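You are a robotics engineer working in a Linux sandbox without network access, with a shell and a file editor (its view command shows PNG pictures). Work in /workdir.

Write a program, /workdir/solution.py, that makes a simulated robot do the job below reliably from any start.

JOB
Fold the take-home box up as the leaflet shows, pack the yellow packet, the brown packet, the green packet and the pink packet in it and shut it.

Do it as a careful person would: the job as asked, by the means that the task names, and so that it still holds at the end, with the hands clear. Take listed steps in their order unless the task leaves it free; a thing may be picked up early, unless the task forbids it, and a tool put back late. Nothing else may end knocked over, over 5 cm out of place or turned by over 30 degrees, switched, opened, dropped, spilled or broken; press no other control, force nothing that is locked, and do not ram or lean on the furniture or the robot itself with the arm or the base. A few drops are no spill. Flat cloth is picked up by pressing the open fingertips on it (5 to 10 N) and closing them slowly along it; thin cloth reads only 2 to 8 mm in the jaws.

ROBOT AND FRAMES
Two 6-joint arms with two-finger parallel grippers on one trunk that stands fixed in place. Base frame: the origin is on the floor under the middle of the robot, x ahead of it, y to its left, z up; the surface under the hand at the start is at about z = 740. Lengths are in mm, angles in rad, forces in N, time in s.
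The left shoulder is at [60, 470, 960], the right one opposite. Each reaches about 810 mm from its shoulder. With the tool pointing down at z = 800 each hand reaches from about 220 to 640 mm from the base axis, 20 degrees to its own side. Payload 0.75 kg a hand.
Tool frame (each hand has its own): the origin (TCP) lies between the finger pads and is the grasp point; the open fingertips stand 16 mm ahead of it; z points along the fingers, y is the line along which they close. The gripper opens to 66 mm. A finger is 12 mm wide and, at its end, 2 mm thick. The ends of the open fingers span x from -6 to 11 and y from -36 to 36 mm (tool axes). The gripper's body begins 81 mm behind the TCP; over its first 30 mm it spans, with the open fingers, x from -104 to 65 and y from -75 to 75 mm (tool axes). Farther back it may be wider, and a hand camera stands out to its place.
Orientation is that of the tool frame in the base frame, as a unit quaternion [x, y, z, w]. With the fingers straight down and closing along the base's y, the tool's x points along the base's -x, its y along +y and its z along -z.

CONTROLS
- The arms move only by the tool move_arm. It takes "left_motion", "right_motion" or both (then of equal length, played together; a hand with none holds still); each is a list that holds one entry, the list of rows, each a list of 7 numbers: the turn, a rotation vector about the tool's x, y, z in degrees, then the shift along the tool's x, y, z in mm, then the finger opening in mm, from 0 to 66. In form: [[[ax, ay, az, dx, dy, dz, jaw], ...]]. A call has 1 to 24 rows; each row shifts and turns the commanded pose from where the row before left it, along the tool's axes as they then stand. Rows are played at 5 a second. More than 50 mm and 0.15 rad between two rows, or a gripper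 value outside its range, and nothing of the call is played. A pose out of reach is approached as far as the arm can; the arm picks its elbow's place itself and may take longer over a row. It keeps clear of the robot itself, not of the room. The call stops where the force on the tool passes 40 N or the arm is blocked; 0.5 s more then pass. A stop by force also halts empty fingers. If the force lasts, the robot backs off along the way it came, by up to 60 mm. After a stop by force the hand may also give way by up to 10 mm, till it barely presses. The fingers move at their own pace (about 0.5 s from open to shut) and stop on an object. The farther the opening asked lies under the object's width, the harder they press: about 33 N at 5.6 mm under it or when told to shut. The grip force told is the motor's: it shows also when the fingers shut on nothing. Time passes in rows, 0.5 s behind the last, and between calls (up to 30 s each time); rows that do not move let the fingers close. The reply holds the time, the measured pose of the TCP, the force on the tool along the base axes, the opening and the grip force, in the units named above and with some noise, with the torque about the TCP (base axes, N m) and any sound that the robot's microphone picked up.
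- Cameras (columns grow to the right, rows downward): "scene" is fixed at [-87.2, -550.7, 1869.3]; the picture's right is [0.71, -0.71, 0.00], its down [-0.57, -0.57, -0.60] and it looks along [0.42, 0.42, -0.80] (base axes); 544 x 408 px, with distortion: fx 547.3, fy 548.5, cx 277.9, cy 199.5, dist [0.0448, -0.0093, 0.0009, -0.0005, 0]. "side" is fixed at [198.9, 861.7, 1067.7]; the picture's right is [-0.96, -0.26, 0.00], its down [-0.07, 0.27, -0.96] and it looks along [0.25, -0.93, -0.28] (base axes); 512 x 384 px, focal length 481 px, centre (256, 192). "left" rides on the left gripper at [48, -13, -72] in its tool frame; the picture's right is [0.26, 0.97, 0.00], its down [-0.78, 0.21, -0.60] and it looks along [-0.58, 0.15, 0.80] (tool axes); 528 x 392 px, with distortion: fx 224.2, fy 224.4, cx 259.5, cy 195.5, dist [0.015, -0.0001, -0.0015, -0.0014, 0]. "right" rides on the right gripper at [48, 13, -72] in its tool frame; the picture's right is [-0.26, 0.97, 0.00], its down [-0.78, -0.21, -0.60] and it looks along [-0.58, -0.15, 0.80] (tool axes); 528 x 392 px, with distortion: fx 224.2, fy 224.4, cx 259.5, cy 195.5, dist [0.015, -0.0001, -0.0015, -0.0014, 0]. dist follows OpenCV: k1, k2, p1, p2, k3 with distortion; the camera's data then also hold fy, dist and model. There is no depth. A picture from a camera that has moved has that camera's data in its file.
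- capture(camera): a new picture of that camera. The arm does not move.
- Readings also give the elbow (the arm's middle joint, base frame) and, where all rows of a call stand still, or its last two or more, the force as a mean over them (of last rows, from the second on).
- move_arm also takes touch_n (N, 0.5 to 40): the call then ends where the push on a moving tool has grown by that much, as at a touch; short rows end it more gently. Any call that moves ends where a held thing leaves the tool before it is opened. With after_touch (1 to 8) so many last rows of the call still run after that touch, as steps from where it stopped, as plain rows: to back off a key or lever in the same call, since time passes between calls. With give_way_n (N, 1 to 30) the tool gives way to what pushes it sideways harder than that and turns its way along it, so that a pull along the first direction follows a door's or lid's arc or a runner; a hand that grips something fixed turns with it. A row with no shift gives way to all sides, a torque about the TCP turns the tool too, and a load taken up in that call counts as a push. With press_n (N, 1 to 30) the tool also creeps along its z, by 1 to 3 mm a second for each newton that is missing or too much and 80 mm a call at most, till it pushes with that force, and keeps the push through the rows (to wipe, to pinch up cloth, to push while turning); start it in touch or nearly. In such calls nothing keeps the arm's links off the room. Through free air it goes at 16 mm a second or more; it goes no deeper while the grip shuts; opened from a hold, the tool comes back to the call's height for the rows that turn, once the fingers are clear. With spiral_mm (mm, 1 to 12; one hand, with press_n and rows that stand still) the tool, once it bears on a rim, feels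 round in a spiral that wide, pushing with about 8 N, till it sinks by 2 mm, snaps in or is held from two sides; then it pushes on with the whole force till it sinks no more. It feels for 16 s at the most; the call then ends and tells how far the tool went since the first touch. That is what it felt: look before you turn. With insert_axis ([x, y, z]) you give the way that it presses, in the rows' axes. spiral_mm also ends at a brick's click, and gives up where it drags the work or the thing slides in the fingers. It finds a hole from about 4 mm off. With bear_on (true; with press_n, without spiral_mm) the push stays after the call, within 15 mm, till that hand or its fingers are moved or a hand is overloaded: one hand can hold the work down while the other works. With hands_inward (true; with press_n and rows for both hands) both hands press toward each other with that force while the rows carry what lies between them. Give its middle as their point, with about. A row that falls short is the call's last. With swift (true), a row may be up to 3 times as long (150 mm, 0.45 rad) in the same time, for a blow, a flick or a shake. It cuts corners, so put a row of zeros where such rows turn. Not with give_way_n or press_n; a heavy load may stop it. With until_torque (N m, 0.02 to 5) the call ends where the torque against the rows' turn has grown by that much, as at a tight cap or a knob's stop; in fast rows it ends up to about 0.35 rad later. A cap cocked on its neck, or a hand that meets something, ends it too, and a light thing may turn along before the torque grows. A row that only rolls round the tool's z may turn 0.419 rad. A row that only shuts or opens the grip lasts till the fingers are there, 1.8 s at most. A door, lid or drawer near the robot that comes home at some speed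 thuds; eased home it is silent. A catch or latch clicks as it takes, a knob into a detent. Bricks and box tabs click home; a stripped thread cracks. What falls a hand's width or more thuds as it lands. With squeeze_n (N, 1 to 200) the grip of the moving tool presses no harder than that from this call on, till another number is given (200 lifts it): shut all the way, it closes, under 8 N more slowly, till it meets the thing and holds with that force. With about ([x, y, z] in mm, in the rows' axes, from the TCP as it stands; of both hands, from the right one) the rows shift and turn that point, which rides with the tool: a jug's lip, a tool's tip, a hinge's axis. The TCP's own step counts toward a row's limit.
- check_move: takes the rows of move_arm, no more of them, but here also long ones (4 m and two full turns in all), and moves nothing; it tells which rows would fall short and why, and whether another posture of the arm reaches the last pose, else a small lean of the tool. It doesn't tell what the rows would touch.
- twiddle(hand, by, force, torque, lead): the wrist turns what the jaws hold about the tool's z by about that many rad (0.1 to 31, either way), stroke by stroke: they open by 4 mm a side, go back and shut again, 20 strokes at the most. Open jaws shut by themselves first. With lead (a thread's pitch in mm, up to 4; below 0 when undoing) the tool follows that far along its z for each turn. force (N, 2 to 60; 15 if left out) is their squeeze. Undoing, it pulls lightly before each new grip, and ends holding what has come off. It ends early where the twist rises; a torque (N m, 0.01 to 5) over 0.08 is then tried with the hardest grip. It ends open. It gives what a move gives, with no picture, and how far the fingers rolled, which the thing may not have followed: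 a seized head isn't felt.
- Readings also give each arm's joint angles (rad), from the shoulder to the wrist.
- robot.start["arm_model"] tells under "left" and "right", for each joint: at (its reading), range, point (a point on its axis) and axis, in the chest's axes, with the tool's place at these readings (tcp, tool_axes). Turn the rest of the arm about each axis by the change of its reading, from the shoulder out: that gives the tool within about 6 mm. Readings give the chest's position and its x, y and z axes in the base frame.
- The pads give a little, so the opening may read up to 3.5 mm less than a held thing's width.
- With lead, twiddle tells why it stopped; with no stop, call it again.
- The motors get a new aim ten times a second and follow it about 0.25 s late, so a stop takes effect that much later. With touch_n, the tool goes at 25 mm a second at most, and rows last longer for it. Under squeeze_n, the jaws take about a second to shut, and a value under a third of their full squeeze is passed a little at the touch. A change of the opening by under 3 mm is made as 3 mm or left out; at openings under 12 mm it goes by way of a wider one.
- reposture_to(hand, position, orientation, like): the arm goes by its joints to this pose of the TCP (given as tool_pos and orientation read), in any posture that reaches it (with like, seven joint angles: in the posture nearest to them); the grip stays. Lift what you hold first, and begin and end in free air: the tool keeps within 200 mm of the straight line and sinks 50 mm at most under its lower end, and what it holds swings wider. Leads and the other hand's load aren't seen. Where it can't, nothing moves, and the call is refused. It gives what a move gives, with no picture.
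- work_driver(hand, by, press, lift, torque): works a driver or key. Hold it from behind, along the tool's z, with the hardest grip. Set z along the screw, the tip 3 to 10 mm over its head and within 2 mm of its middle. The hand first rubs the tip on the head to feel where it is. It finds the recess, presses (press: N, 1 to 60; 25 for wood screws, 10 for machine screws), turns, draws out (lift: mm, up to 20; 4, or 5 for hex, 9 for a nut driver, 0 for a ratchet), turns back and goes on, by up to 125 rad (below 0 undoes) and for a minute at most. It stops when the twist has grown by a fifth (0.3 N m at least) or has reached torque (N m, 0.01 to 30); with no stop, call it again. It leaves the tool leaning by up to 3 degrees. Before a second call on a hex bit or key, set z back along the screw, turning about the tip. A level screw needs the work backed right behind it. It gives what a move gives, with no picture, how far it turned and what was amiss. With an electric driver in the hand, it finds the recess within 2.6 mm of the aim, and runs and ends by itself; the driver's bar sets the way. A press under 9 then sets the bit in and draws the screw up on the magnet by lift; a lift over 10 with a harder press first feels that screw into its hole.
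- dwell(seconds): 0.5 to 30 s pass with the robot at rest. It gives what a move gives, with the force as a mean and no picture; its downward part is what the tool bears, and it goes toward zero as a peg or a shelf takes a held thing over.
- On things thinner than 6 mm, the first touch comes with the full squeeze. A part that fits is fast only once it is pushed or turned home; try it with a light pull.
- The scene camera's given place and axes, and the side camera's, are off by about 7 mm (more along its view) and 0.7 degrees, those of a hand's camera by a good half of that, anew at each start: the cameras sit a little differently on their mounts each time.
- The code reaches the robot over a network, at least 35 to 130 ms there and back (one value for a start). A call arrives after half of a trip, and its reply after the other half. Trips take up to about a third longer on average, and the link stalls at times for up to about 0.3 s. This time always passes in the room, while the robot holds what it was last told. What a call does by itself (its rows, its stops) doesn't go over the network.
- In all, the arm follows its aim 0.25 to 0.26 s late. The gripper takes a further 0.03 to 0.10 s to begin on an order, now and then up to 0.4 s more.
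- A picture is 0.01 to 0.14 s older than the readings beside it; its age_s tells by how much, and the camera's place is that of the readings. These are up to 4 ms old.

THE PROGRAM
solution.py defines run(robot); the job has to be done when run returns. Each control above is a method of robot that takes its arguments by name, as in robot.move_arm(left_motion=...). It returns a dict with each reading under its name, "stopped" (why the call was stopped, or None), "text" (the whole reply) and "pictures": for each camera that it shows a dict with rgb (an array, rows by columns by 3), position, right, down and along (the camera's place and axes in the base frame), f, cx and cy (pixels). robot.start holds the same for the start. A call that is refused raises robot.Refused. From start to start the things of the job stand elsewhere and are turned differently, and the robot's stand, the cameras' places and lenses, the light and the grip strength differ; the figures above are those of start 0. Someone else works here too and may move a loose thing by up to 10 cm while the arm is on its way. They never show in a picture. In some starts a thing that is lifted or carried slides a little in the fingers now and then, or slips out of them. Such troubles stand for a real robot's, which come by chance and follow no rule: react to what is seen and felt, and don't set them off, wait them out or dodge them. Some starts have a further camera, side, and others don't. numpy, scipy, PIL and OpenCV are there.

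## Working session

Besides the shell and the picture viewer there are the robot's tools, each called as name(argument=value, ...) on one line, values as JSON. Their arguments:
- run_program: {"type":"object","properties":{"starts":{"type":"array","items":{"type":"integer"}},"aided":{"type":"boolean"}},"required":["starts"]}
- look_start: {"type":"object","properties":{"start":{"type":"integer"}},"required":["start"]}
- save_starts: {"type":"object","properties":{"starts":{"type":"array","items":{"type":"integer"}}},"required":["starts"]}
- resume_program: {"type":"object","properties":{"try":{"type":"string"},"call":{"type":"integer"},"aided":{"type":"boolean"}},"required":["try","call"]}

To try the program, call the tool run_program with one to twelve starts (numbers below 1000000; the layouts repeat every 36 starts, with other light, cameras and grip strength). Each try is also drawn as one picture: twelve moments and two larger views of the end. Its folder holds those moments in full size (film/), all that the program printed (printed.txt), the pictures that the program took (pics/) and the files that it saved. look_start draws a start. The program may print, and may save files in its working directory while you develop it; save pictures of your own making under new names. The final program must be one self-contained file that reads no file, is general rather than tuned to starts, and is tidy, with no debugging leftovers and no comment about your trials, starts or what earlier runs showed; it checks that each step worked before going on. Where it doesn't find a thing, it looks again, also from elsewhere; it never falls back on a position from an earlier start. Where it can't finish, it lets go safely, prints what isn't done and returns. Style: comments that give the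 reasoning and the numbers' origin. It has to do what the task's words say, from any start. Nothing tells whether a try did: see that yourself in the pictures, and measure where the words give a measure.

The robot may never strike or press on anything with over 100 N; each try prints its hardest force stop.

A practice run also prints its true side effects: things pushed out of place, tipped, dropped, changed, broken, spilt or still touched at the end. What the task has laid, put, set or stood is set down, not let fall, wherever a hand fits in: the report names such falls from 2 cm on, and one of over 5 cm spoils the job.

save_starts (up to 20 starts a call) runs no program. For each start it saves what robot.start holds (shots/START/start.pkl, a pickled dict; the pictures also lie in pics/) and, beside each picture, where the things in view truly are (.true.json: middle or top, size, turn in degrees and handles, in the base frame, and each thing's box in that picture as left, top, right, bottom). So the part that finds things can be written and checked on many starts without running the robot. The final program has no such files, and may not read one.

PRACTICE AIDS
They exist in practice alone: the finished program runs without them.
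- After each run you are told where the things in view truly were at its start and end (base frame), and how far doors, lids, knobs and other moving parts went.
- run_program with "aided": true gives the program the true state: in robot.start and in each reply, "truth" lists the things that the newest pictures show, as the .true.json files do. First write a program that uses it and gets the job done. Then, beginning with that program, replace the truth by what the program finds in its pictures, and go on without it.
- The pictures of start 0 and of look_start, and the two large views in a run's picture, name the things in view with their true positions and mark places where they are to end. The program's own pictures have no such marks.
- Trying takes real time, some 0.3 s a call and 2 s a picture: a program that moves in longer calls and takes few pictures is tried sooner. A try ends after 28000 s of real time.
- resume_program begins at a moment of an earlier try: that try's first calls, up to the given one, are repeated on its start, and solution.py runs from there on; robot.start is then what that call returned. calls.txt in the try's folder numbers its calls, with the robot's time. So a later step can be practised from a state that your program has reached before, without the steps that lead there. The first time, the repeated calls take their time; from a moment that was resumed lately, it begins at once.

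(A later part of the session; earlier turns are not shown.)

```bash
            self.go(left, behind_lid(42).tip + V * 60, behind_lid(42).tip + V * 75 + UP * 110, still=0)
        self.watch(left, 35, 220, 340)

    def get_behind_lid(self, swing):
        aim = behind_lid(swing)._replace(push=NONE)
        self.fly({self.left: aim._replace(tip=vec(0, aim.tip[1] + 75, max(aim.tip[2] + 70, self.tip(self.left)[2] - 40)))})
        self.go(self.left, aim.tip + V * 55 + UP * 5, aim.tip + V * 10 - UP * 6, step=30, learn=True)

    def pack(self, colour):
        """Lay a packet in the next free slot, and see that it lies there."""
        self.stand_by(self.left)
        if self.right.holding:
            self.watch(self.right, 25, 0, 240)
        if colour not in self.packets:
            self.seek_packet(colour)
        slot = vec(*self.box.world(vec(SLOTS_U[COLOURS.index(colour)], 5, 0))[:2], self.box.pose[2] + 90)

        def choose(pose):
            obstacles = self.obstacles(colour)
            for grasp, take in ways_to_take(self.right, pose, obstacles, plain=True):
                put = way_to_put(self.right, grasp, slot, obstacles, CARD)
                if put:
                    return grasp, take, put
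            return None

        if self.carry(colour, choose, CARD):
            self.watch(self.right, 25, 0, 240)
            self.count_packed()
        else:               # too far off or too awkward to go straight in
            self.park(colour, [rectangle(self.box, -125, 125, -115, 300)])

    def count_packed(self):
        """Note which packets the latest views show inside the tray."""
        views = [view for view in self.views if view.camera == 'right']
        self.packed = {}
        for colour in COLOURS:
            pose, share = find_packet(colour, views, self.box.pose, CARD)
            if share > 0.4 and (abs(self.box.local(packet_points(pose))[:, :2]) < [95, 90]).all():
                self.packed[colour] = vec(*self.box.local(vec(*pose[:2], TABLE))[:2], pose[2] - self.box.pose[2])
                self.packets.pop(colour, None)

    def shut_lid(self):
        """The left hand swings the lid over; the right one tucks the flap in behind the front
        wall and presses the lid home. One hand always keeps the light box from sliding away."""
        left, right = self.left, self.right
        swing, flap = self.swing(), self.box['flap']
        grip = vec(91.5, -40, 35)
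        self.rise(right, 95)
        self.fly({right: Aim(grip + UP * 60, leaning(42, -90), 24)})
        self.go(right, grip, step=20, learn=True)
        self.go(right, Aim(grip, jaw=0), still=2)
        self.go(right, Aim(grip, push=-UP * 10))
        right.holding = True
        self.expect('back wall', 88, 30, 100)
        self.expect('lid', 67, 0, 100)
        self.get_behind_lid(swing)
        # Towards the end the fingers slide back on the lid, to leave its front to the other hand.
        self.go(left, *[behind_lid(angle, np.interp(angle, [120, 125, 144], [35, 48, 78]))
                        for angle in np.r_[np.arange(swing + 8, 121, 10), 125, 131, 138, 144] if angle > swing])
        right.holding = False
        self.go(right, Aim(grip, jaw=14))
        self.go(right, grip + vec(0, -20, 22), grip + vec(0, -90, 45), still=0)
        self.go(left, behind_lid(150, 84), behind_lid(155, 88))
        self.watch(right, 45, -60, 230)
        if self.box['lid'] < 50:
            raise Trouble("the lid didn't fold over")
        flap = self.box['flap']
        start = astride(24, flap, 12)
        self.fly({right: start._replace(tip=start.tip - start.axes[:, 2] * 50 - V * 20, push=NONE)})
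        self.go(right, start.tip - start.axes[:, 2] * 15, learn=True)
        self.go(right, start, astride(20, flap, 15), step=8)
        # The left fingertips go down behind the back wall as a stop.
        self.go(left, self.box.local(left.aim.tip) + vec(0, 20, 25), Aim(vec(0, 110, 80), leaning(14, 90), 40), still=0)
        self.go(left, vec(0, 99, 12), step=20, learn=True)
        self.go(left, vec(0, 95, 1), Aim(vec(0, 95, 0), push=-UP * 20), step=5)
        left.holding = True
        self.expect('back wall', 88, 30, 100)
        self.expect('lid', 92, 0, 105)
        self.play({right: self.path(right, *[astride(20 - 3 * t, flap + (100 - flap) * t, 15 + 18 * t, 7.5 * t)
                                            for t in np.arange(1, 7) / 6]),
                   left: self.braced(left, -V * 6, 6)}, still=2)
        for gape in (15, 13, 11, 9):
            self.go(right, astride(gape, 100, 35, 7.5))
        end = astride(9, 100, 35)
        self.go(right, Aim(end.tip - V * 4, jaw=end.jaw + 8, push=-UP * 2))
        self.go(right, end.tip + vec(0, -10, 25), Aim(vec(0, -66, 95), across(25), 0), still=0)
        self.go(right, vec(0, -66, 47), Aim(vec(0, -66, 46), push=-UP * 10), step=6, still=3)
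        pressed = self.tip(right)[2]
        self.rise(right, 100)
        self.rise(left, 110)
        self.watch(right, 45, -40, 250)
        self.shut = pressed < 51 and self.swing() > 175


# ------------------------------------------------------------------------------------- the job

class Job(Packer):
    def __init__(self, robot):
        super().__init__(robot)
        self.tries = Counter()
        self.finely_calibrated = False

    def lies_at(self, goal, edge):
        """Whether the box is near enough to a place, with its near flap's edge fit to prise."""
        off = self.box.pose - goal
        catch = -14 < self.table[0] - (self.box.pose[0] - edge) < 5
        return abs(off[0]) < 12 and abs(off[1]) < 14 and abs(off[2]) < 5 and not catch

    def next_step(self):
        """The first thing that the latest look shows to be undone: its name and how to do it."""
        box = self.box
        if self.table is None:
            return 'find the things', self.survey
        if not self.locked:
            goal = self.fitting(TRAY_PLACE, 135)
            if not self.finely_calibrated:
                shapes = work_space(box.pose, goal)
                for colour in sorted(self.packets, key=lambda c: self.packets[c][1]):
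                    if Plan(shapes).room(self.packets[colour])[0] < 0:
                        return f'move the {colour} packet aside', lambda: self.park(colour, shapes)
                if not self.lies_at(goal, 135):
                    return 'slide the box into reach', lambda: self.drag(goal)
                return 'calibrate the arms', self.get_set
            if box['front wall'] < 5:
                for name in ('far side', 'near side'):
                    if not FLAPS[name].low <= box[name] <= FLAPS[name].high and box[name.replace('side', 'back ear')] < 60:
                        return f'fold the {name} up', lambda: self.raise_flap(name)
                for name in ('far back ear', 'near back ear', 'far front ear', 'near front ear'):
                    if box[name] < 76:
                        return f'fold the {name} in', lambda: self.fold_ear(name)
            return 'fold the front wall', self.fold_front
        if self.swing() < 5:
            for name in ('far wing', 'near wing', 'flap'):
                if not FLAPS[name].low <= box[name] <= FLAPS[name].high:
                    goal = self.fitting(LID_PLACE, 121)
                    if not self.lies_at(goal, 121):
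                        return 'slide the tray into reach', lambda: self.shift(goal)
                    return f'fold the {name} up', lambda: self.raise_flap(name)
        if self.swing() < 32:
            return 'raise the lid', self.raise_lid
        for colour in COLOURS:
            if colour not in self.packed:
                return f'pack the {colour} packet', lambda: self.pack(colour)
        if not self.shut:
            return 'shut the lid', self.shut_lid
        return None

    def get_set(self):
        self.fine_calibration()
        self.finely_calibrated = True

    def withdraw(self):
        """Let go of everything, setting a packet down first, and take the hands out of the way."""
        for _ in range(3):
            try:
                if self.carrying and self.right.width > 22:
                    arm = self.right
                    self.play({arm: arm.line(arm.aim, arm.aim._replace(tip=vec(*arm.aim.tip[:2], TABLE + 15)), 10)})
                    self.let_go()
                self.carrying = None
                for arm in (self.left, self.right):
                    arm.holding = arm.lifting = False
                    slack = arm.aim._replace(push=NONE, jaw=max(arm.jaw, arm.width + 10 * (arm.width > 1)))
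                    self.play({arm: [slack]}, still=2, squeeze_n=200)
                    if arm.aim.tip[2] < TABLE + 200:
                        self.play({arm: arm.line(slack, slack._replace(tip=slack.tip - slack.axes[:, 2] * 50), 25)})
                self.stand_by(self.left, self.right)
                return
            except Trouble as trouble:
                print('While withdrawing:', trouble)

    def work(self):
        while step := self.next_step():
            name, action = step
            self.tries[name] += 1
            if self.tries[name] > 8:
                raise GiveUp(f'could not {name}')
            try:
                action()
            except Trouble as trouble:
                print(f'Trouble when trying to {name}: {trouble}')
                self.withdraw()
                if self.table:
                    self.look()


def run(robot):
    job = Job(robot)
    try:
        job.work()
        print('The box is folded, packed and shut.')
    except (GiveUp, Trouble, robot.Refused) as reason:
        print(f'Not done: {reason}.')
    job.withdraw()
E
python3 - <<'E'
p='/workdir/src/1_base.py'; s=open(p).read()
s=s.replace("import namedtuple","import Counter, namedtuple"); open(p,'w').write(s)
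p='/workdir/src/7_rig.py'; s=open(p).read()
s=s.replace('''"""Pin the card to the table with the lower corner of the fingertips."""''','''"""Pin the card to the table with the fingertips' lower corner. True if the hold is new."""''')
s=s.replace("norm(self.tip(arm) - spot) < 9:\n            return\n","norm(self.tip(arm) - spot) < 9:\n            return False\n").replace("        self.holds[arm.name] = u, v, force\n","        self.holds[arm.name] = u, v, force\n        return True\n")
open(p,'w').write(s)
E
sed -i 's/SLOTS_U/PACKING_U/g' src/9c_lid.py; python3 t16.py | grep -c X
```

```text
0
```

```bash
cd /workdir && ls && wc -l src/*.py && cat src/1_base.py src/2_box.py src/3_arm.py
```

```text
b.sh
dev
lib.py
mont.py
pics
runs
shots
solution.py
src
start0
t1.py
t10.py
t11.py
t12.py
t13.py
t14.py
t15.py
t16.py
t2.py
t3.py
t4.py
t5.py
t6.py
t7.py
t8.py
t9.py
truthutil.py
v
    96 src/1_base.py
   132 src/2_box.py
   164 src/3_arm.py
   276 src/4_see.py
   121 src/5_cal.py
   143 src/6_things.py
   137 src/7_rig.py
   138 src/8_plan.py
   250 src/9a_table.py
   309 src/9b_fold.py
   266 src/9c_lid.py
  2032 total
"""Fold a take-home box from its flat blank, pack four packets in it and shut it.

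Units are mm, N and s; angles are in degrees, except for joints and rotation vectors (rad).
Most moves are laid out in the box's own frame: its origin is on the table under the middle of
the box's base, u points away from the robot, v from the front wall to the lid, z up.
"""
import copy
import itertools
from collections import Counter, namedtuple

import cv2
import numpy as np
from scipy.optimize import least_squares, minimize
from scipy.spatial.transform import Rotation

TABLE = 740.0                       # height of the table top, from the job's description
U, V, UP = np.eye(3)
NONE = np.zeros(3)


class Trouble(Exception):
    """A step didn't go as meant: back off, look, and try it again."""


class GiveUp(Exception):
    """The job can't be finished."""


# ------------------------------------------------------------------------------------ geometry

def vec(*values):
    return np.array(values, float)


def norm(v):
    return float(np.linalg.norm(v))


def unit(v):
    return np.asarray(v, float) / (norm(v) + 1e-12)


def rot(w):
    """The matrix of a rotation vector."""
    angle = norm(w)
    x, y, z = unit(w)
    k = np.array([[0, -z, y], [z, 0, -x], [-y, x, 0]])
    return np.eye(3) + np.sin(angle) * k + (1 - np.cos(angle)) * k @ k


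def logrot(matrix):
    return Rotation.from_matrix(matrix).as_rotvec()


def turn(axis, degrees):
    return rot(axis * np.radians(degrees))


def squared(columns):
    """The rotation matrix nearest to three rounded axes."""
    return Rotation.from_matrix(np.array(columns, float).T).as_matrix()


def arc(start, towards, degrees):
    """The direction that far from `start` on the way to `towards`, and the way it is moving."""
    c, s = np.cos(np.radians(degrees)), np.sin(np.radians(degrees))
    return start * c + towards * s, towards * c - start * s


def heading(v):
    return np.degrees(np.arctan2(v[1], v[0]))


def wrap(degrees, period=360):
    return (degrees + period / 2) % period - period / 2


class Place:
    """A frame that lies on the table: x, y and the turn about the vertical."""

    def __init__(self, x, y, yaw):
        self.pose = vec(x, y, yaw)

    @property
    def axes(self):
        return turn(UP, self.pose[2])

    @property
    def origin(self):
        return vec(self.pose[0], self.pose[1], TABLE)

    def world(self, points):
        return np.asarray(points, float) @ self.axes.T + self.origin

    def local(self, points):
        return (points - self.origin) @ self.axes
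# ------------------------------------------------------------------------------------- the box
# The blank's measures are taken from pictures of it. The card is 3 mm thick and creases about
# its middle plane. "Near" and "far" are as seen from the robot.

CARD = 3.0
MID = CARD / 2
Panel = namedtuple('Panel', 'parent crease out length outline cuts')


def blank_panels():
    """Each panel: its parent, a point on its crease, the way it lies from there when flat, how
    far it reaches, its (convex) outline in the flat blank and the lines along which it is cut."""
    panels = {}

    def add(name, parent, crease, out, outline, cut, more=()):
        outline = np.array(outline, float)
        cuts = [(outline[i], outline[(i + 1) % len(outline)]) for i in cut]
        cuts += [(vec(*a), vec(*b)) for a, b in more]
        length = ((outline - crease) @ out[:2]).max()
        panels[name] = Panel(parent, vec(*crease, MID), out, length, outline, cuts)

    def strip(v0, half0, v1, half1):
        return [(-half0, v0), (half0, v0), (half1, v1), (-half1, v1)]

    add('base', None, (0, 0), V, strip(-86.5, 91.5, 86.5, 91.5), ())
    for s, hand in ((-1, 'near'), (1, 'far')):
        def flip(*points):
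            return [(s * u, v) for u, v in points]
        side = hand + ' side'
        add(side, 'base', (s * 91.5, 0), s * U,
            flip((91.5, -83.2), (135, -83.2), (135, 83.2), (91.5, 83.2)), [1])
        add(hand + ' front ear', side, (s * 113.5, -83.2), -V,
            flip((94.3, -83.2), (94.3, -138.7), (123.3, -138.7), (133, -119.3), (133, -83.2)),
            [1, 2, 3])
        add(hand + ' back ear', side, (s * 113.5, 83.2), V,
            flip((94.3, 83.2), (94.3, 133.4), (123.3, 133.4), (133, 114), (133, 83.2)), [1, 2, 3])
    add('front wall', 'base', (0, -86.5), -V, strip(-86.5, 91.5, -129.6, 91.5), [1, 3])
    add('wall top', 'front wall', (0, -129.6), -V, strip(-129.6, 88.8, -136.3, 88.3), ())
    add('inner wall', 'wall top', (0, -136.3), -V, strip(-136.3, 88.3, -176.2, 85.6), [1, 3],
        [((a, v), (b, v)) for a, b, v in ((-85.6, -67.5, -176.2), (-65, -34, -179.1),
                                          (-31.5, 31.5, -176.2), (34, 65, -179.1),
                                          (67.5, 85.6, -176.2))])
    add('back wall', 'base', (0, 86.5), V, strip(86.5, 91.5, 129.8, 91.5), [1, 3])
    add('lid', 'back wall', (0, 129.8), V, strip(129.8, 86.8, 293, 86.8), ())
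    for s, hand in ((-1, 'near'), (1, 'far')):
        curve = ((86.8, 135.7), (93, 136.8), (101, 143), (111, 154.5), (121, 174), (121, 272),
                 (86.8, 285))
        add(hand + ' wing', 'lid', (s * 86.8, 220), s * U, [(s * u, v) for u, v in curve],
            [1, 2, 3, 4, 5])
    add('flap', 'lid', (0, 293), V, strip(293, 81.7, 328, 69.3), [1, 2, 3])
    return panels


PANELS = blank_panels()
NAMES = list(PANELS)
STATE = 3 + len(NAMES) - 1          # unknowns: the place, and an angle for all but the base
PARENT = np.array([NAMES.index(panel.parent or 'base') for panel in PANELS.values()])
CREASE = np.array([panel.crease for panel in PANELS.values()])
HINGE = np.array([np.cross(panel.out, UP) for panel in PANELS.values()])
# CARRIES[a, b]: panel b turns with the crease of panel a. No chain is longer than three creases.
CARRIES = np.array([[a in (b, PARENT[b], PARENT[PARENT[b]], 0) for b in range(len(NAMES))]
                    for a in range(len(NAMES))])
SLOTS = [((s * 31.5, v), (s * 68, v), way) for s in (-1, 1) for v, way in ((-82.1, 1), (-77.6, -1))]
MARK_SPACING = 5.0


class Box(Place):
    """Where the box lies, and the angle of each crease (0 is flat, 90 is as in the shut box)."""

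    def __init__(self, x, y, yaw):
        super().__init__(x, y, yaw)
        self.angles = np.zeros(len(NAMES))

    def __getitem__(self, name):
        return self.angles[NAMES.index(name)]

    def __setitem__(self, name, angle):
        self.angles[NAMES.index(name)] = angle

    def frames(self):
        """For each panel the rotation and shift that take it from the flat blank to the room."""
        turns = Rotation.from_rotvec(HINGE * np.radians(self.angles)[:, None]).as_matrix()
        shifts = CREASE - np.einsum('pij,pj->pi', turns, CREASE)
        turns[0], shifts[0] = self.axes, self.origin
        for k, parent in list(enumerate(PARENT))[1:]:
            turns[k], shifts[k] = turns[parent] @ turns[k], turns[parent] @ shifts[k] + shifts[parent]
        return turns, shifts

    def outlines(self):
        return [np.c_[panel.outline, np.full(len(panel.outline), MID)] @ axes.T + shift
                for panel, axes, shift in zip(PANELS.values(), *self.frames())]


def fences():
    """Each panel's outline as eight half planes: a point is within if point @ out < at."""
    outs, ats = np.zeros((len(NAMES), 2, 8)), np.ones((len(NAMES), 1, 8))
    for k, panel in enumerate(PANELS.values()):
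        for i, (a, b) in enumerate(zip(panel.outline, np.roll(panel.outline, -1, axis=0))):
            outs[k, :, i] = outward(a, b, panel)
            ats[k, 0, i] = a @ outs[k, :, i]
    return outs, ats


def outward(a, b, panel):
    out = unit([b[1] - a[1], a[0] - b[0]])
    return out * np.sign(out @ (a - panel.outline.mean(0)))


def edge_marks():
    """Points along the cut edges and creases: place, outward way, panel, and whether it is cut."""
    marks = []

    def add(a, b, out, panel, cut):
        length = norm(b - a)
        count = max(1, round((length - 4) / MARK_SPACING))
        for k in range(count):
            point = a + (b - a) * (2 + (k + 0.5) / count * (length - 4)) / length
            marks.append((vec(*point, MID), vec(*out, 0), NAMES.index(panel), cut))

    for name, panel in PANELS.items():
        for a, b in panel.cuts:
            add(a, b, outward(a, b, panel), name, True)
        if panel.parent:
            root = [p for p in panel.outline if abs((p - panel.crease[:2]) @ panel.out[:2]) < 0.1]
            add(root[0], root[-1], -panel.out[:2], name, False)
    for a, b, way in SLOTS:
        add(vec(*a), vec(*b), (0, way), 'base', True)
    return [np.array(column) for column in zip(*marks)]


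MARK_AT, MARK_OUT, MARK_PANEL, MARK_CUT = edge_marks()
FENCE_OUT, FENCE_AT = fences()


# ------------------------------------------------------------------------------------ the arms
# The robot's readings are some mm and degrees off, and its joints are soft and stick. So each
# arm has a model that is calibrated from pictures, and its commands are led on by what the
# joints will lag. A wanted push is made by commanding as far beyond as the joints give under it.

JOINTS = [0, 1, 3, 4, 5, 6]         # the third of the seven readings belongs to no real joint
OPEN = 66.0
TIP = vec(3.5, 0, 16)               # middle of the fingertips in the tool frame, found by touch
TIP_HALF = 5.0                      # half the width of a fingertip
STIFFNESS = vec(145, 300, 296, 54, 90, 10)      # N m / rad, from pressing on the table
# Calibration: offsets of the six joints, shift and turn of the camera on its mount, shift and
# turn of the arm's foot. The spreads follow the errors that the robot's description gives.
ARM_SPREAD = np.repeat([0.02, 0.05, 3.0, 0.007, 2.0, 0.003], 3)

# Where the fingertips are to be, how the tool is turned, the opening and the push on the work.
Aim = namedtuple('Aim', 'tip axes jaw push', defaults=(None, None, NONE))


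class Arm:
    def __init__(self, name, start):
        model, chest = start['arm_model'][name], vec(*start['chest position'])
        self.name = name
        self.zero = np.array(model['at'])[JOINTS]
        self.axis = np.array([unit(model['axis'][j]) for j in JOINTS])
        self.pivot = np.array(model['point'])[JOINTS] + chest
        self.limits = np.array(model['range'])[JOINTS] + [0.03, -0.03]
        self.home = model['tcp'] + chest, squared(model['tool_axes'])
        self.calibration = np.zeros(18)
        self.lag = np.zeros(6)      # learnt on top of the friction model
        self.jaw = OPEN
        self.read(start)
        self.halt()

    def read(self, reply):
        def get(key):
            return reply[f'{self.name}_{key}']
        self.joints = np.array(get('joint angles'))[JOINTS]
        self.told = vec(*get('tool_pos')), Rotation.from_quat(get('orientation')).as_matrix()
        self.width = get('grip_width')

    def halt(self):
        """At the start and after a stop, the robot's command is where the arm stands."""
        self.command = self.told
        self.wanted = self.joints
        self.aim = Aim(*self.pose(), self.jaw)
        self.sense = np.zeros(6)    # the way in which each joint last moved
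        self.holding = False        # keeps the senses, so that friction doesn't eat the push
        self.lifting = False        # takes the shoulder's friction as spent downwards

    def chain(self, joints):
        """The TCP and tool axes as the robot reckons them, with the joints' axes and pivots."""
        turned, shift, axes, pivots = np.eye(3), NONE, [], []
        for axis, pivot, angle in zip(self.axis, self.pivot, joints - self.zero):
            axes.append(turned @ axis)
            pivots.append(turned @ pivot + shift)
            turned = turned @ rot(axis * angle)
            shift = pivots[-1] - turned @ pivot
        return turned @ self.home[0] + shift, turned @ self.home[1], np.array(axes), np.array(pivots)

    def pose(self, joints=None, calibration=None):
        """Where the fingertips truly are and how the tool is turned."""
        c = self.calibration if calibration is None else calibration
        tcp, axes = self.chain((self.joints if joints is None else joints) + c[:6])[:2]
        foot = rot(c[15:])
        return foot @ (tcp + axes @ TIP - self.pivot[0]) + self.pivot[0] + c[12:15], foot @ axes

    def solve(self, aim, joints):
        """The joint angles for an aim, near the given ones, and by how many mm they miss it."""
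        c = self.calibration
        foot = rot(c[15:])
        axes = foot.T @ aim.axes
        tcp = foot.T @ (aim.tip - self.pivot[0] - c[12:15]) + self.pivot[0] - axes @ TIP
        for _ in range(30):
            here, turned, spin, pivots = self.chain(joints + c[:6])
            error = np.r_[tcp - here, 200 * logrot(axes @ turned.T)]    # 200 mm: the hand's length
            if norm(error) < 0.03:
                break
            slope = np.vstack([np.cross(spin, here - pivots).T, 200 * spin.T])
            damping = np.eye(6) * (4 + 0.05 * error @ error)
            step = np.linalg.solve(slope.T @ slope + damping, slope.T @ error)
            joints, before = np.clip(joints + step, *self.limits.T), joints
            if norm(joints - before) < 2e-5:
                break
        return joints, norm(error)

    def posture(self, aim):
        """As solve, but from afar: elbow up, forearm unrolled and wrist bent down."""
        swing = np.radians(heading(aim.tip - self.pivot[0]) - heading(self.home[0] - self.pivot[0]))
        seed = vec(self.zero[0] + self.axis[0, 2] * swing, 0.7, 1.3, 0, 0.9, 0)
        axes = self.chain(seed)[1]
        seed[5] = np.radians(heading(axes.T @ aim.axes[:, 0])) * np.sign(self.axis[5] @ self.home[1][:, 2])
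        return self.solve(aim, np.clip(seed, *self.limits.T))

    def line(self, start, end, step):
        """Aims along the straight way, at most `step` mm and 0.11 rad apart."""
        spin = logrot(start.axes.T @ end.axes)
        count = int(max(norm(end.tip - start.tip) / step, norm(spin) / 0.11)) + 1
        return [Aim(start.tip + (end.tip - start.tip) * t, start.axes @ rot(spin * t),
                    start.jaw + (end.jaw - start.jaw) * t, start.push + (end.push - start.push) * t)
                for t in np.arange(1, count + 1) / count]

    def swing(self, end):
        """Aims along the straight way, with the tool turned as the joints take it most simply."""
        start, first, last = self.aim, self.wanted, self.posture(end)[0]
        count = int(max(norm(end.tip - start.tip) / 45, norm(last - first) / 0.14)) + 1
        return [Aim(start.tip + (end.tip - start.tip) * t, self.pose(first + (last - first) * t)[1],
                    start.jaw + (end.jaw - start.jaw) * t) for t in np.arange(1, count) / count] + [end]

    def friction(self, joints):
        """The middle and half the width of the band in which each joint sticks (rad), measured by
        moving it to and fro. The shoulder's band grows with the weight that it holds out."""
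        tcp, _, _, pivots = self.chain(joints)
        out = [norm((point - pivots[0])[:2]) / 1000 for point in (pivots[2], pivots[4], tcp)]
        load = 0.8 * out[0] + out[1] + 0.4 * out[2]
        return (vec(0, 14.7 - 27.5 * load, -4, 0, 3.4, 0) / 1000 + self.lag,
                vec(2.9, 7.8 + 14.5 * load, 6.4, 4.7, 3.5, 3.5) / 1000)

    def give(self, joints, push):
        tcp, axes, spin, pivots = self.chain(joints)
        return np.cross(spin, tcp + axes @ TIP - pivots) @ push / 1000 / STIFFNESS

    def rows(self, path):
        """For each aim of the path, the rows of move_arm that lead to it."""
        rows, joints = [], self.joints
        last = joints + self.give(joints, self.aim.push)
        for aim in path:
            joints = self.solve(aim, joints)[0]
            loaded = joints + self.give(joints, aim.push)
            if not self.holding:
                change = loaded - last
                self.sense = np.where(abs(change) > 1e-5, np.clip(change / 0.001, -1, 1), self.sense)
            if self.lifting:
                self.sense[1] = 1
            middle, half = self.friction(loaded)
            (tcp, axes), last = self.command, loaded
            self.command = self.chain(loaded + middle + half * self.sense)[:2]
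            shift, spin = self.command[0] - tcp, logrot(axes.T @ self.command[1])
            count = int(max(norm(shift) / 49, norm(spin) / 0.147)) + 1      # a row's limits
            rows.append([[*np.degrees(spin / count), *(shift / count @ axes @ rot(spin * k / count)),
                          np.clip(aim.jaw, 0, OPEN)] for k in range(count)])
            self.aim, self.jaw, self.wanted = aim, aim.jaw, joints
        return rows

    def learn(self):
        """After a move in free air, what the joints still lack is lag that the model missed."""
        self.lag += 0.8 * np.clip(self.wanted - self.joints, -0.03, 0.03) * (abs(self.sense) > 0.99)


def leaning(lean, towards):
    """Tool axes: fingers down, the hand leant over to a heading, camera on top, jaws level."""
    return turn(UP, towards) @ turn(V, lean) @ np.diag([-1.0, 1, -1])


def across(lean, outward=10):
    """Tool axes: jaws closing along v and the fingers pointing that far to +v and to +u."""
    return turn(U, lean) @ turn(V, -outward) @ np.diag([-1.0, 1, -1])


def finger(axes, side, jaw, corner=False):
    """From the middle of the fingertips to the one on the given side, or to its lower corner."""
    low = -TIP_HALF * np.sign(axes[2, 0]) * (corner and abs(axes[2, 0]) > 0.03)
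    return axes @ vec(low, np.sign(axes[:, 1] @ side) * jaw / 2, 0)
```

```bash
cd /workdir && cat src/4_see.py src/5_cal.py
```

```text
# ------------------------------------------------------------------------------ seeing the box
# Colours are compared as logarithms, so that a camera's cast and gain become a mere offset:
# warm (red over blue), green (green over the other two) and light.

WARM, GREEN, LIGHT = range(3)
VIEW_SPREAD = (0.7, 0.002)          # mm and rad by which a calibrated view may still be off


class View:
    """A picture without its lens distortion, and the place that it was taken from."""

    def __init__(self, camera, picture):
        self.camera = camera
        self.focal = vec(picture['f'], picture.get('fy', picture['f']))
        self.centre = vec(picture['cx'], picture['cy'])
        self.position = vec(*picture['position'])
        self.axes = squared([picture['right'], picture['down'], picture['along']])
        lens = np.eye(3)
        lens[:2] = np.c_[np.diag(self.focal), self.centre]
        rgb = cv2.undistort(np.ascontiguousarray(picture['rgb'], np.uint8), lens,
                            vec(*picture.get('dist', [0] * 5)))
        logs = np.log(cv2.GaussianBlur(rgb.astype(np.float32), (0, 0), 0.6) + 6)
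        self.tone = logs @ np.float32([[1, -0.5, 1 / 3], [0, 1, 1 / 3], [-1, -0.5, 1 / 3]])
        self.clear = None
        # Until the card's own tone is known, that of the brighter part of the picture stands in.
        self.balance(np.float32([0.25, 0, np.percentile(self.tone[..., LIGHT], 92)]))

    def balance(self, white):
        """Take tones relative to `white`, and mark the robot: it is dark and has no colour."""
        self.white = white + getattr(self, 'white', 0)
        self.tone = self.tone - np.float32(white)
        warm, green, light = self.tone.transpose(2, 0, 1)
        robot = (light < -0.7 - np.clip(8 * (warm + 0.03), 0, 0.4 + 0.8 * abs(warm))) & (abs(green) < 0.15)
        robot = cv2.morphologyEx(robot.astype(np.uint8), cv2.MORPH_OPEN, np.ones((4, 4)))
        self.clear = 1 - cv2.dilate(robot, np.ones((5, 5))).astype(np.float32)
        self.clear[:3] = self.clear[-3:] = self.clear[:, :3] = self.clear[:, -3:] = 0

    def pixels(self, points):
        rays = (points - self.position) @ self.axes
        return rays[..., :2] / np.maximum(rays[..., 2:], 1e-3) * self.focal + self.centre

    def move(self, shift, spin):
        self.position, self.axes = self.position + shift, rot(spin) @ self.axes


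def sample(image, pixels):
    """The image's values at an array of pixels; zero outside it."""
    flat = np.clip(pixels, -9, 9999).reshape(-1, 2).astype(np.float32)
    padded = np.resize(flat, (len(flat) // 512 + 1, 512, 2))            # remap wants a picture
    values = cv2.remap(image, padded, None, cv2.INTER_LINEAR).reshape(-1, *image.shape[2:])
    return values[:len(flat)].reshape(pixels.shape[:-1] + image.shape[2:])


def dots(a, b):
    return (a * b).sum(-1)


def units(rows):
    return rows / (np.linalg.norm(rows, axis=-1, keepdims=True) + 1e-9)


def hidden(points, eye, turns, shifts):
    """Which points have one of the box's panels between them and the eye."""
    eyes = np.einsum('pji,pj->pi', turns, eye - shifts)[:, None]
    local = (points - shifts[:, None]) @ turns
    above, eye_above = local[..., 2] - MID, eyes[..., 2] - MID
    share = above / np.where(above == eye_above, 1, above - eye_above)
    hit = (local + (eyes - local) * share[..., None])[..., :2]
    within = (hit @ FENCE_OUT < FENCE_AT + 0.5).all(-1)
    return (within & (above * eye_above < 0) & (abs(above) > CARD - 0.4)).any(0)


Edges = namedtuple('Edges', 'points panel pixels normal slope scale cut')


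def visible_edges(box, view, chosen=None):
    """The box's edge marks that the view should show, each on the rim of the face that it sees.
    With each go the outward normal in the picture and the pixels that it moves per mm."""
    turns, shifts = box.frames()
    index = np.arange(len(MARK_AT)) if chosen is None else np.flatnonzero(chosen[MARK_PANEL])
    panel, cut = MARK_PANEL[index], MARK_CUT[index]
    points = np.einsum('mij,mj->mi', turns[panel], MARK_AT[index]) + shifts[panel]
    out, inner = np.einsum('mij,mj->mi', turns[panel], MARK_OUT[index]), turns[panel, :, 2]
    along, sight = np.cross(inner, out), units(view.position - points)
    facing = dots(inner, sight)
    # A folded crease shows only where it is the box's outline: one of its panels turns its
    # outside to the camera and the other doesn't.
    parent = turns[PARENT[panel], :, 2]
    keep = cut | ((facing * dots(parent, sight) < 0) & (dots(inner, parent) < 0.85))
    round_side = units(np.cross(along, sight))
    round_side *= -np.sign(dots(round_side, inner + parent))[:, None]
    side = np.where(cut[:, None], inner * np.sign(facing)[:, None], round_side)
    points = points + MID * side
    out = np.where(cut[:, None], out, round_side)
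    pixels = view.pixels(points)
    keep &= sample(view.clear, pixels) > 0.99
    keep[keep] = ~hidden(points[keep], view.position, turns, shifts)
    points, pixels = points[keep], pixels[keep]
    steps = view.pixels(points[:, None] + np.eye(3) * 0.1) - pixels[:, None]
    tangent = np.einsum('mik,mi->mk', steps, along[keep]) * 10
    normal = units(tangent[:, ::-1] * [1, -1])
    slope = np.einsum('mik,mk->mi', steps, normal) * 10
    flip = np.where(dots(slope, out[keep]) < 0, -1, 1)[:, None]
    return Edges(points, panel[keep], pixels, normal * flip, slope * flip,
                 np.linalg.norm(tangent, axis=1), cut[keep])


def edge_profiles(view, edges, reach):
    """Offsets along each mark's normal, and at each the strength of a step off the card and how
    far that is to be believed (0 to 1)."""
    offsets = np.arange(-reach - 2.5, reach + 2.6, 0.5)
    line = edges.pixels[:, None] + offsets[:, None] * edges.normal[:, None]
    tangent = edges.normal[:, None, ::-1] * [1, -1] * np.clip(2 * edges.scale, 1, 4)[:, None, None]
    tone = sum(sample(view.tone, line + k * tangent) for k in (-1, 0, 1)) / 3
    inside, step = tone[:, :-10], tone[:, 3:-7] - tone[:, 7:-3]
    # What lies beyond the card is nearly always warmer (wood) or darker (the cut, a shadow).
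    weight = np.where(step * [-1, 1, 1] > 0, np.float32([1.5, 1.5, 1]), np.float32([0.5, 1.5, 0.35]))
    strength = np.linalg.norm(step * weight, axis=-1)
    # Card in shadow is lit by the table, and so is warmer.
    tint = np.maximum(inside[..., WARM] + 0.35 * np.minimum(inside[..., LIGHT], 0), 0)
    card = 1 / (1 + (tint / 0.22) ** 4 + (inside[..., GREEN] / 0.15) ** 4)
    clear = sample(view.clear, line)
    belief = strength ** 2 / (strength ** 2 + 0.13 ** 2) * (0.2 + 0.8 * card) * clear[:, 5:-5]
    return offsets[5:-5], strength, belief


def edge_offsets(view, edges, reach):
    """For each mark the offset in pixels to the likeliest edge, and the belief in it."""
    offsets, strength, belief = edge_profiles(view, edges, reach + 0.5)
    left, middle, right = strength[:, :-2], strength[:, 1:-1], strength[:, 2:]
    peaks = np.where((middle >= left) & (middle > right), belief[:, 1:-1], 0)
    best = np.arange(len(peaks)), (peaks * np.exp(-0.5 * (offsets[1:-1] / reach) ** 2)).argmax(1)
    bend = np.minimum(left[best] - 2 * middle[best] + right[best], -1e-6)
    return offsets[1:-1][best[1]] + np.clip(0.25 * (left[best] - right[best]) / bend, -0.3, 0.3), peaks[best]


def edge_worth(edges):
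    """Marks that crowd within a few pixels of each other count as one."""
    return np.clip(edges.scale * MARK_SPACING / 4, 0, 1)


def support(box, views, chosen=None, reach=1.0):
    """How much of the expected edges the views do show, and how much they should."""
    found = expected = 0.0
    for view in views:
        edges = visible_edges(box, view, chosen)
        worth = edge_worth(edges)
        found += worth @ edge_offsets(view, edges, reach)[1]
        expected += worth.sum()
    return found, expected


def align(box, views, spread, view_spread, reaches):
    """Move the box, its creases and the views until the edges fit (damped Gauss-Newton, with the
    search along the normals repeated over shrinking reaches). The spreads say how far each may
    be off. Returns the information matrix of the pictures alone."""
    spread = np.r_[spread, np.tile(np.repeat(view_spread, 3), len(views))]
    prior, moved = np.diag(1 / spread ** 2), np.zeros(len(spread))
    for reach in reaches:
        turns, shifts = box.frames()
        hinges = np.einsum('pij,pj->pi', turns, HINGE)[1:]
        pivots = (np.einsum('pij,pj->pi', turns, CREASE) + shifts)[1:]
        slopes, offsets, weights = [], [], []
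        for k, view in enumerate(views):
            edges = visible_edges(box, view)
            offset, belief = edge_offsets(view, edges, reach)
            slope, g = np.zeros((len(offset), len(spread))), edges.slope
            slope[:, :2] = g[:, :2]
            slope[:, 2] = np.radians(np.cross(edges.points - box.origin, g)[:, 2])
            lever = np.cross(edges.points[:, None] - pivots, g[:, None])
            slope[:, 3:STATE] = np.radians(dots(lever, hinges)) * CARRIES[1:, edges.panel].T
            slope[:, STATE + 6 * k:][:, :6] = -np.c_[g, np.cross(edges.points - view.position, g)]
            slopes.append(slope)
            offsets.append(offset)
            weights.append(belief ** 2 * edge_worth(edges))
        slope, offset, weight = map(np.concatenate, (slopes, offsets, weights))
        step = np.zeros(len(spread))
        for noise in np.maximum(reach * vec(0.6, 0.4, 0.3, 0.25), 0.7):
            # Neighbouring marks share their errors, so that about four count as one.
            trust = 0.25 * weight / noise ** 2 / (1 + ((offset - slope @ step) / noise) ** 2) ** 2
            information = slope.T @ (trust[:, None] * slope)
            step = np.linalg.solve(information + prior, slope.T @ (trust * offset) - prior @ moved)
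        moved += step
        box.pose += step[:3]
        box.angles[1:] += step[3:STATE]
        for view, change in zip(views, step[STATE:].reshape(-1, 6)):
            view.move(change[:3], change[3:])
    return information


def outline_contrast(view, inner, outer):
    """A coarse measure of fit: the table beside the card is warmer than it, by about 0.37."""
    a, b = view.pixels(inner), view.pixels(outer)
    warm = cv2.GaussianBlur(view.tone[..., WARM], (0, 0), 1.0)
    step = np.clip(sample(warm, b) - sample(warm, a), -0.2, 0.33) - 0.08
    return (step * sample(view.clear, a) * sample(view.clear, b)).sum(-1)


def outline_pairs(box, view, gap):
    """Points that far inside and outside the edges that the view would show against the table."""
    everything = copy.copy(view)
    everything.clear = np.ones_like(view.clear)
    edges = visible_edges(box, everything)
    sight = units(edges.points - view.position)
    outward = units(edges.slope - sight * dots(edges.slope, sight)[:, None]) * gap
    beyond = edges.points + outward
    beyond = view.position + (beyond - view.position) * ((TABLE - 9 - view.position[2]) / (beyond - view.position)[:, 2:])
    free = ~hidden(beyond, view.position, *box.frames())
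    return (edges.points - outward)[free][::3], (edges.points + outward)[free][::3]


def search_place(box, view, reach, yaw_reach):
    """Try the box all over a part of the table; leave it at the best place and tell the score."""
    inner, outer = (box.local(points) for points in outline_pairs(box, view, 8.0))
    grid = np.array([(x, y, 0) for x in np.arange(-reach, reach + 1, 9.0)
                     for y in np.arange(-reach, reach + 1, 9.0)])[:, None]
    best = -np.inf, box.pose
    for yaw in box.pose[2] + np.arange(-yaw_reach, yaw_reach + 1, 3.0):
        place = Place(*box.pose[:2], yaw)
        scores = outline_contrast(view, place.world(inner) + grid, place.world(outer) + grid)
        if scores.max() > best[0]:
            best = scores.max(), place.pose + grid[scores.argmax(), 0]
    box.pose = best[1]
    return best[0]


def search_turn(box, view, reach):
    """Turn a view whose bearing is up to `reach` degrees off, till it sees the box in its place."""
    inner, outer = (points - view.position for points in outline_pairs(box, view, 6.0))
    steps = np.arange(-reach, reach + 0.1, 1.0)
    spins = np.radians([(a, b, c) for a in steps for b in steps for c in steps[::3]]) @ view.axes.T
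    turns = Rotation.from_rotvec(spins).as_matrix()
    scores = outline_contrast(view, inner @ turns + view.position, outer @ turns + view.position)
    view.move(NONE, spins[scores.argmax()])


def card_tone(box, view):
    """The tone of the flat blank where it is well lit, or None if too little of it shows."""
    pixels = view.pixels(box.world([(u, v, CARD) for u in range(-75, 76, 15) for v in range(-160, 290, 15)]))
    tones = sample(view.tone, pixels)[sample(view.clear, pixels) > 0.99]
    if len(tones) < 30:
        return None
    return np.median(tones[tones[:, LIGHT] >= np.median(tones[:, LIGHT])], axis=0)


def scan_angle(box, views, name, low, high):
    """Try a crease at all angles of a range, and leave it at the one that the views bear out."""
    own = CARRIES[NAMES.index(name)] & np.array([not n.endswith('ear') or n == name for n in NAMES])
    guess = box[name]

    def score(angle):
        box[name] = angle
        found, expected = support(box, views, own, 1.5)
        return found - 0.35 * expected - 0.01 * abs(angle - guess)

    # Steps that move the panel's far edge by about 2.5 mm.
    reach = sum(PANELS[n].length for n in np.array(NAMES)[own] if not n.endswith('wing') or n == name)
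    box[name] = max(np.arange(low, high + 1, np.degrees(2.5 / reach)), key=score)


def track(box, views, doubts):
    """Fit the box's place and angles to calibrated views; `doubts` names the creases that have
    been moved, each with the range it may be in. Returns how well the views bear the fit out."""
    spread = np.r_[12, 12, 3, np.where(box.angles[1:] == 0, 1e-6, 3)]
    loose = [2 + NAMES.index(name) for name in doubts]
    spread[loose] = 10
    align(box, views, spread, VIEW_SPREAD, (12, 8, 5, 3))
    for name, limits in doubts.items():
        scan_angle(box, views, name, *limits)
    spread[loose] = 5
    align(box, views, spread, VIEW_SPREAD, (4, 3, 2, 2))
    box.angles[1:][spread[3:] < 1] = 0      # a crease that was never bent stays flat
    found, expected = support(box, views)
    return found / max(expected, 60)


# --------------------------------------------------------------------------------- calibration
# The flat blank is the calibration target. Each picture of it says where that camera was
# relative to it; the arms' errors, the cameras' mounts and the blank's places are solved together.

SCENE_SPREAD = np.repeat([8.0, 0.012], 3)
FINGER_CORNER = vec(4.5, 33.5, 0)   # the open finger's leading corner, from the fingertips' middle
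Sighting = namedtuple('Sighting', 'camera told place position axes weight')


class Cameras:
    def __init__(self, arms):
        self.arms = arms
        self.scene = np.zeros(6)
        self.white = {}
        self.sightings, self.places, self.corners = [], [], {}

    def view(self, camera, picture):
        """A view in its calibrated place. The robot must not have moved since its last reading."""
        view = View(camera, picture)
        if camera in self.arms:
            arm = self.arms[camera]
            tip, axes = arm.pose(calibration=np.zeros(18))
            view.told = arm.joints, (view.position - tip) @ axes, axes.T @ view.axes
        else:
            view.told = None, view.position, view.axes
        self.locate(view)
        return view

    def locate(self, view):
        if view.camera in self.white:
            view.balance(self.white[view.camera] - view.white)
        view.position, view.axes = self.pose(view.camera, view.told, self.errors())

    def errors(self):
        return {'scene': self.scene, **{name: arm.calibration for name, arm in self.arms.items()}}

    def pose(self, camera, told, errors):
        (joints, position, axes), c = told, errors[camera]
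        if joints is None:
            return position + c[:3], rot(c[3:]) @ axes
        tip, tool = self.arms[camera].pose(joints, c)
        return tip + tool @ (position + c[6:9]), tool @ rot(c[9:12]) @ axes

    def find_fingertips(self, views):
        """Note where one hand's open fingertips show: that ties its camera to them. In the
        lightest of several pictures they are sure to stand dark against a light ground."""
        view = copy.copy(views[0])
        light = np.max([each.tone[..., LIGHT] for each in views], axis=0)
        rows, columns = np.nonzero(light < -0.6)
        dark = np.c_[columns, rows]
        _, view.position, view.axes = view.told
        found = []
        for side in (vec(1, 1, 1), vec(1, -1, 1)):
            corner = view.pixels(FINGER_CORNER * side)
            # The corner's two edges run back along the fingertip's end and up the finger.
            way = sum(unit(corner - view.pixels((FINGER_CORNER + edge) * side))
                      for edge in (vec(-9, 0, 0), vec(2.5, 4.2, -10)))
            near = dark[np.linalg.norm(dark - corner, axis=1) < 30]
            if len(near):
                found.append((FINGER_CORNER * side, near[(near @ way).argmax()]))
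        self.corners[view.camera] = view, found

    def add(self, box, view, slack):
        """Fit a view, up to `slack` degrees off, to the flat blank and keep it if it fits."""
        if view.camera in self.arms:
            search_turn(box, view, slack)
        else:
            seen = copy.deepcopy(box)
            search_place(seen, view, 4.5 * slack, 3 * (slack // 6))
            view.position, view.axes = box.world(seen.local(view.position)), box.axes @ seen.axes.T @ view.axes
        white = card_tone(box, view)
        if white is None:
            return False
        view.balance(white)
        information = align(copy.deepcopy(box), [view], np.full(STATE, 1e-3), (15, 0.06),
                            (16, 12, 9, 7, 5, 4, 3, 2, 2))[STATE:, STATE:]
        found, expected = support(box, [view])
        if expected < 50 or found < 0.55 * expected:
            return False
        self.white.setdefault(view.camera, view.white)
        # The joints are read in steps of 1.5 mrad, which blurs any view by about this much.
        doubt = np.linalg.inv(information + 1e-6 * np.eye(6)) + np.diag(np.repeat([0.4, 0.001], 3) ** 2)
        self.sightings.append(Sighting(view.camera, view.told, len(self.places) - 1,
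                                       box.local(view.position), box.axes.T @ view.axes,
                                       np.linalg.cholesky(np.linalg.inv(doubt)).T))
        return True

    def solve(self):
        """Set the calibration that suits all sightings best; returns the blank's latest place."""
        spread = np.r_[SCENE_SPREAD, ARM_SPREAD, ARM_SPREAD, np.ones(3 * len(self.places))]

        def split(x):
            x = x * spread
            return {'scene': x[:6], 'left': x[6:24], 'right': x[24:42]}, x[42:].reshape(-1, 3)

        def misfit(x):
            errors, places = split(x)
            misfits = [x[:42], 0.01 * (places - self.places).ravel()]
            for s in self.sightings:
                position, axes = self.pose(s.camera, s.told, errors)
                place = Place(*places[s.place])
                misfits.append(s.weight @ np.r_[position - place.world(s.position),
                                                logrot(axes @ (place.axes @ s.axes).T)])
            for camera, (view, found) in self.corners.items():
                c = errors[camera]
                view.position, view.axes = view.told[1] + c[6:9], rot(c[9:12]) @ view.told[2]
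                misfits += [view.pixels(corner) - pixel for corner, pixel in found]
            return np.concatenate(misfits)

        now = self.errors()
        x = np.r_[now['scene'], now['left'], now['right'], np.ravel(self.places)] / spread
        for loss in ('linear', 'soft_l1'):
            x = least_squares(misfit, x, loss=loss, f_scale=2, ftol=1e-3, max_nfev=12).x
        errors, places = split(x)
        self.scene, self.places = errors['scene'], list(places)
        for name, arm in self.arms.items():
            arm.calibration = errors[name]
            arm.aim = arm.aim._replace(tip=arm.pose(arm.wanted)[0], axes=arm.pose(arm.wanted)[1])
        return places[-1].copy()
```

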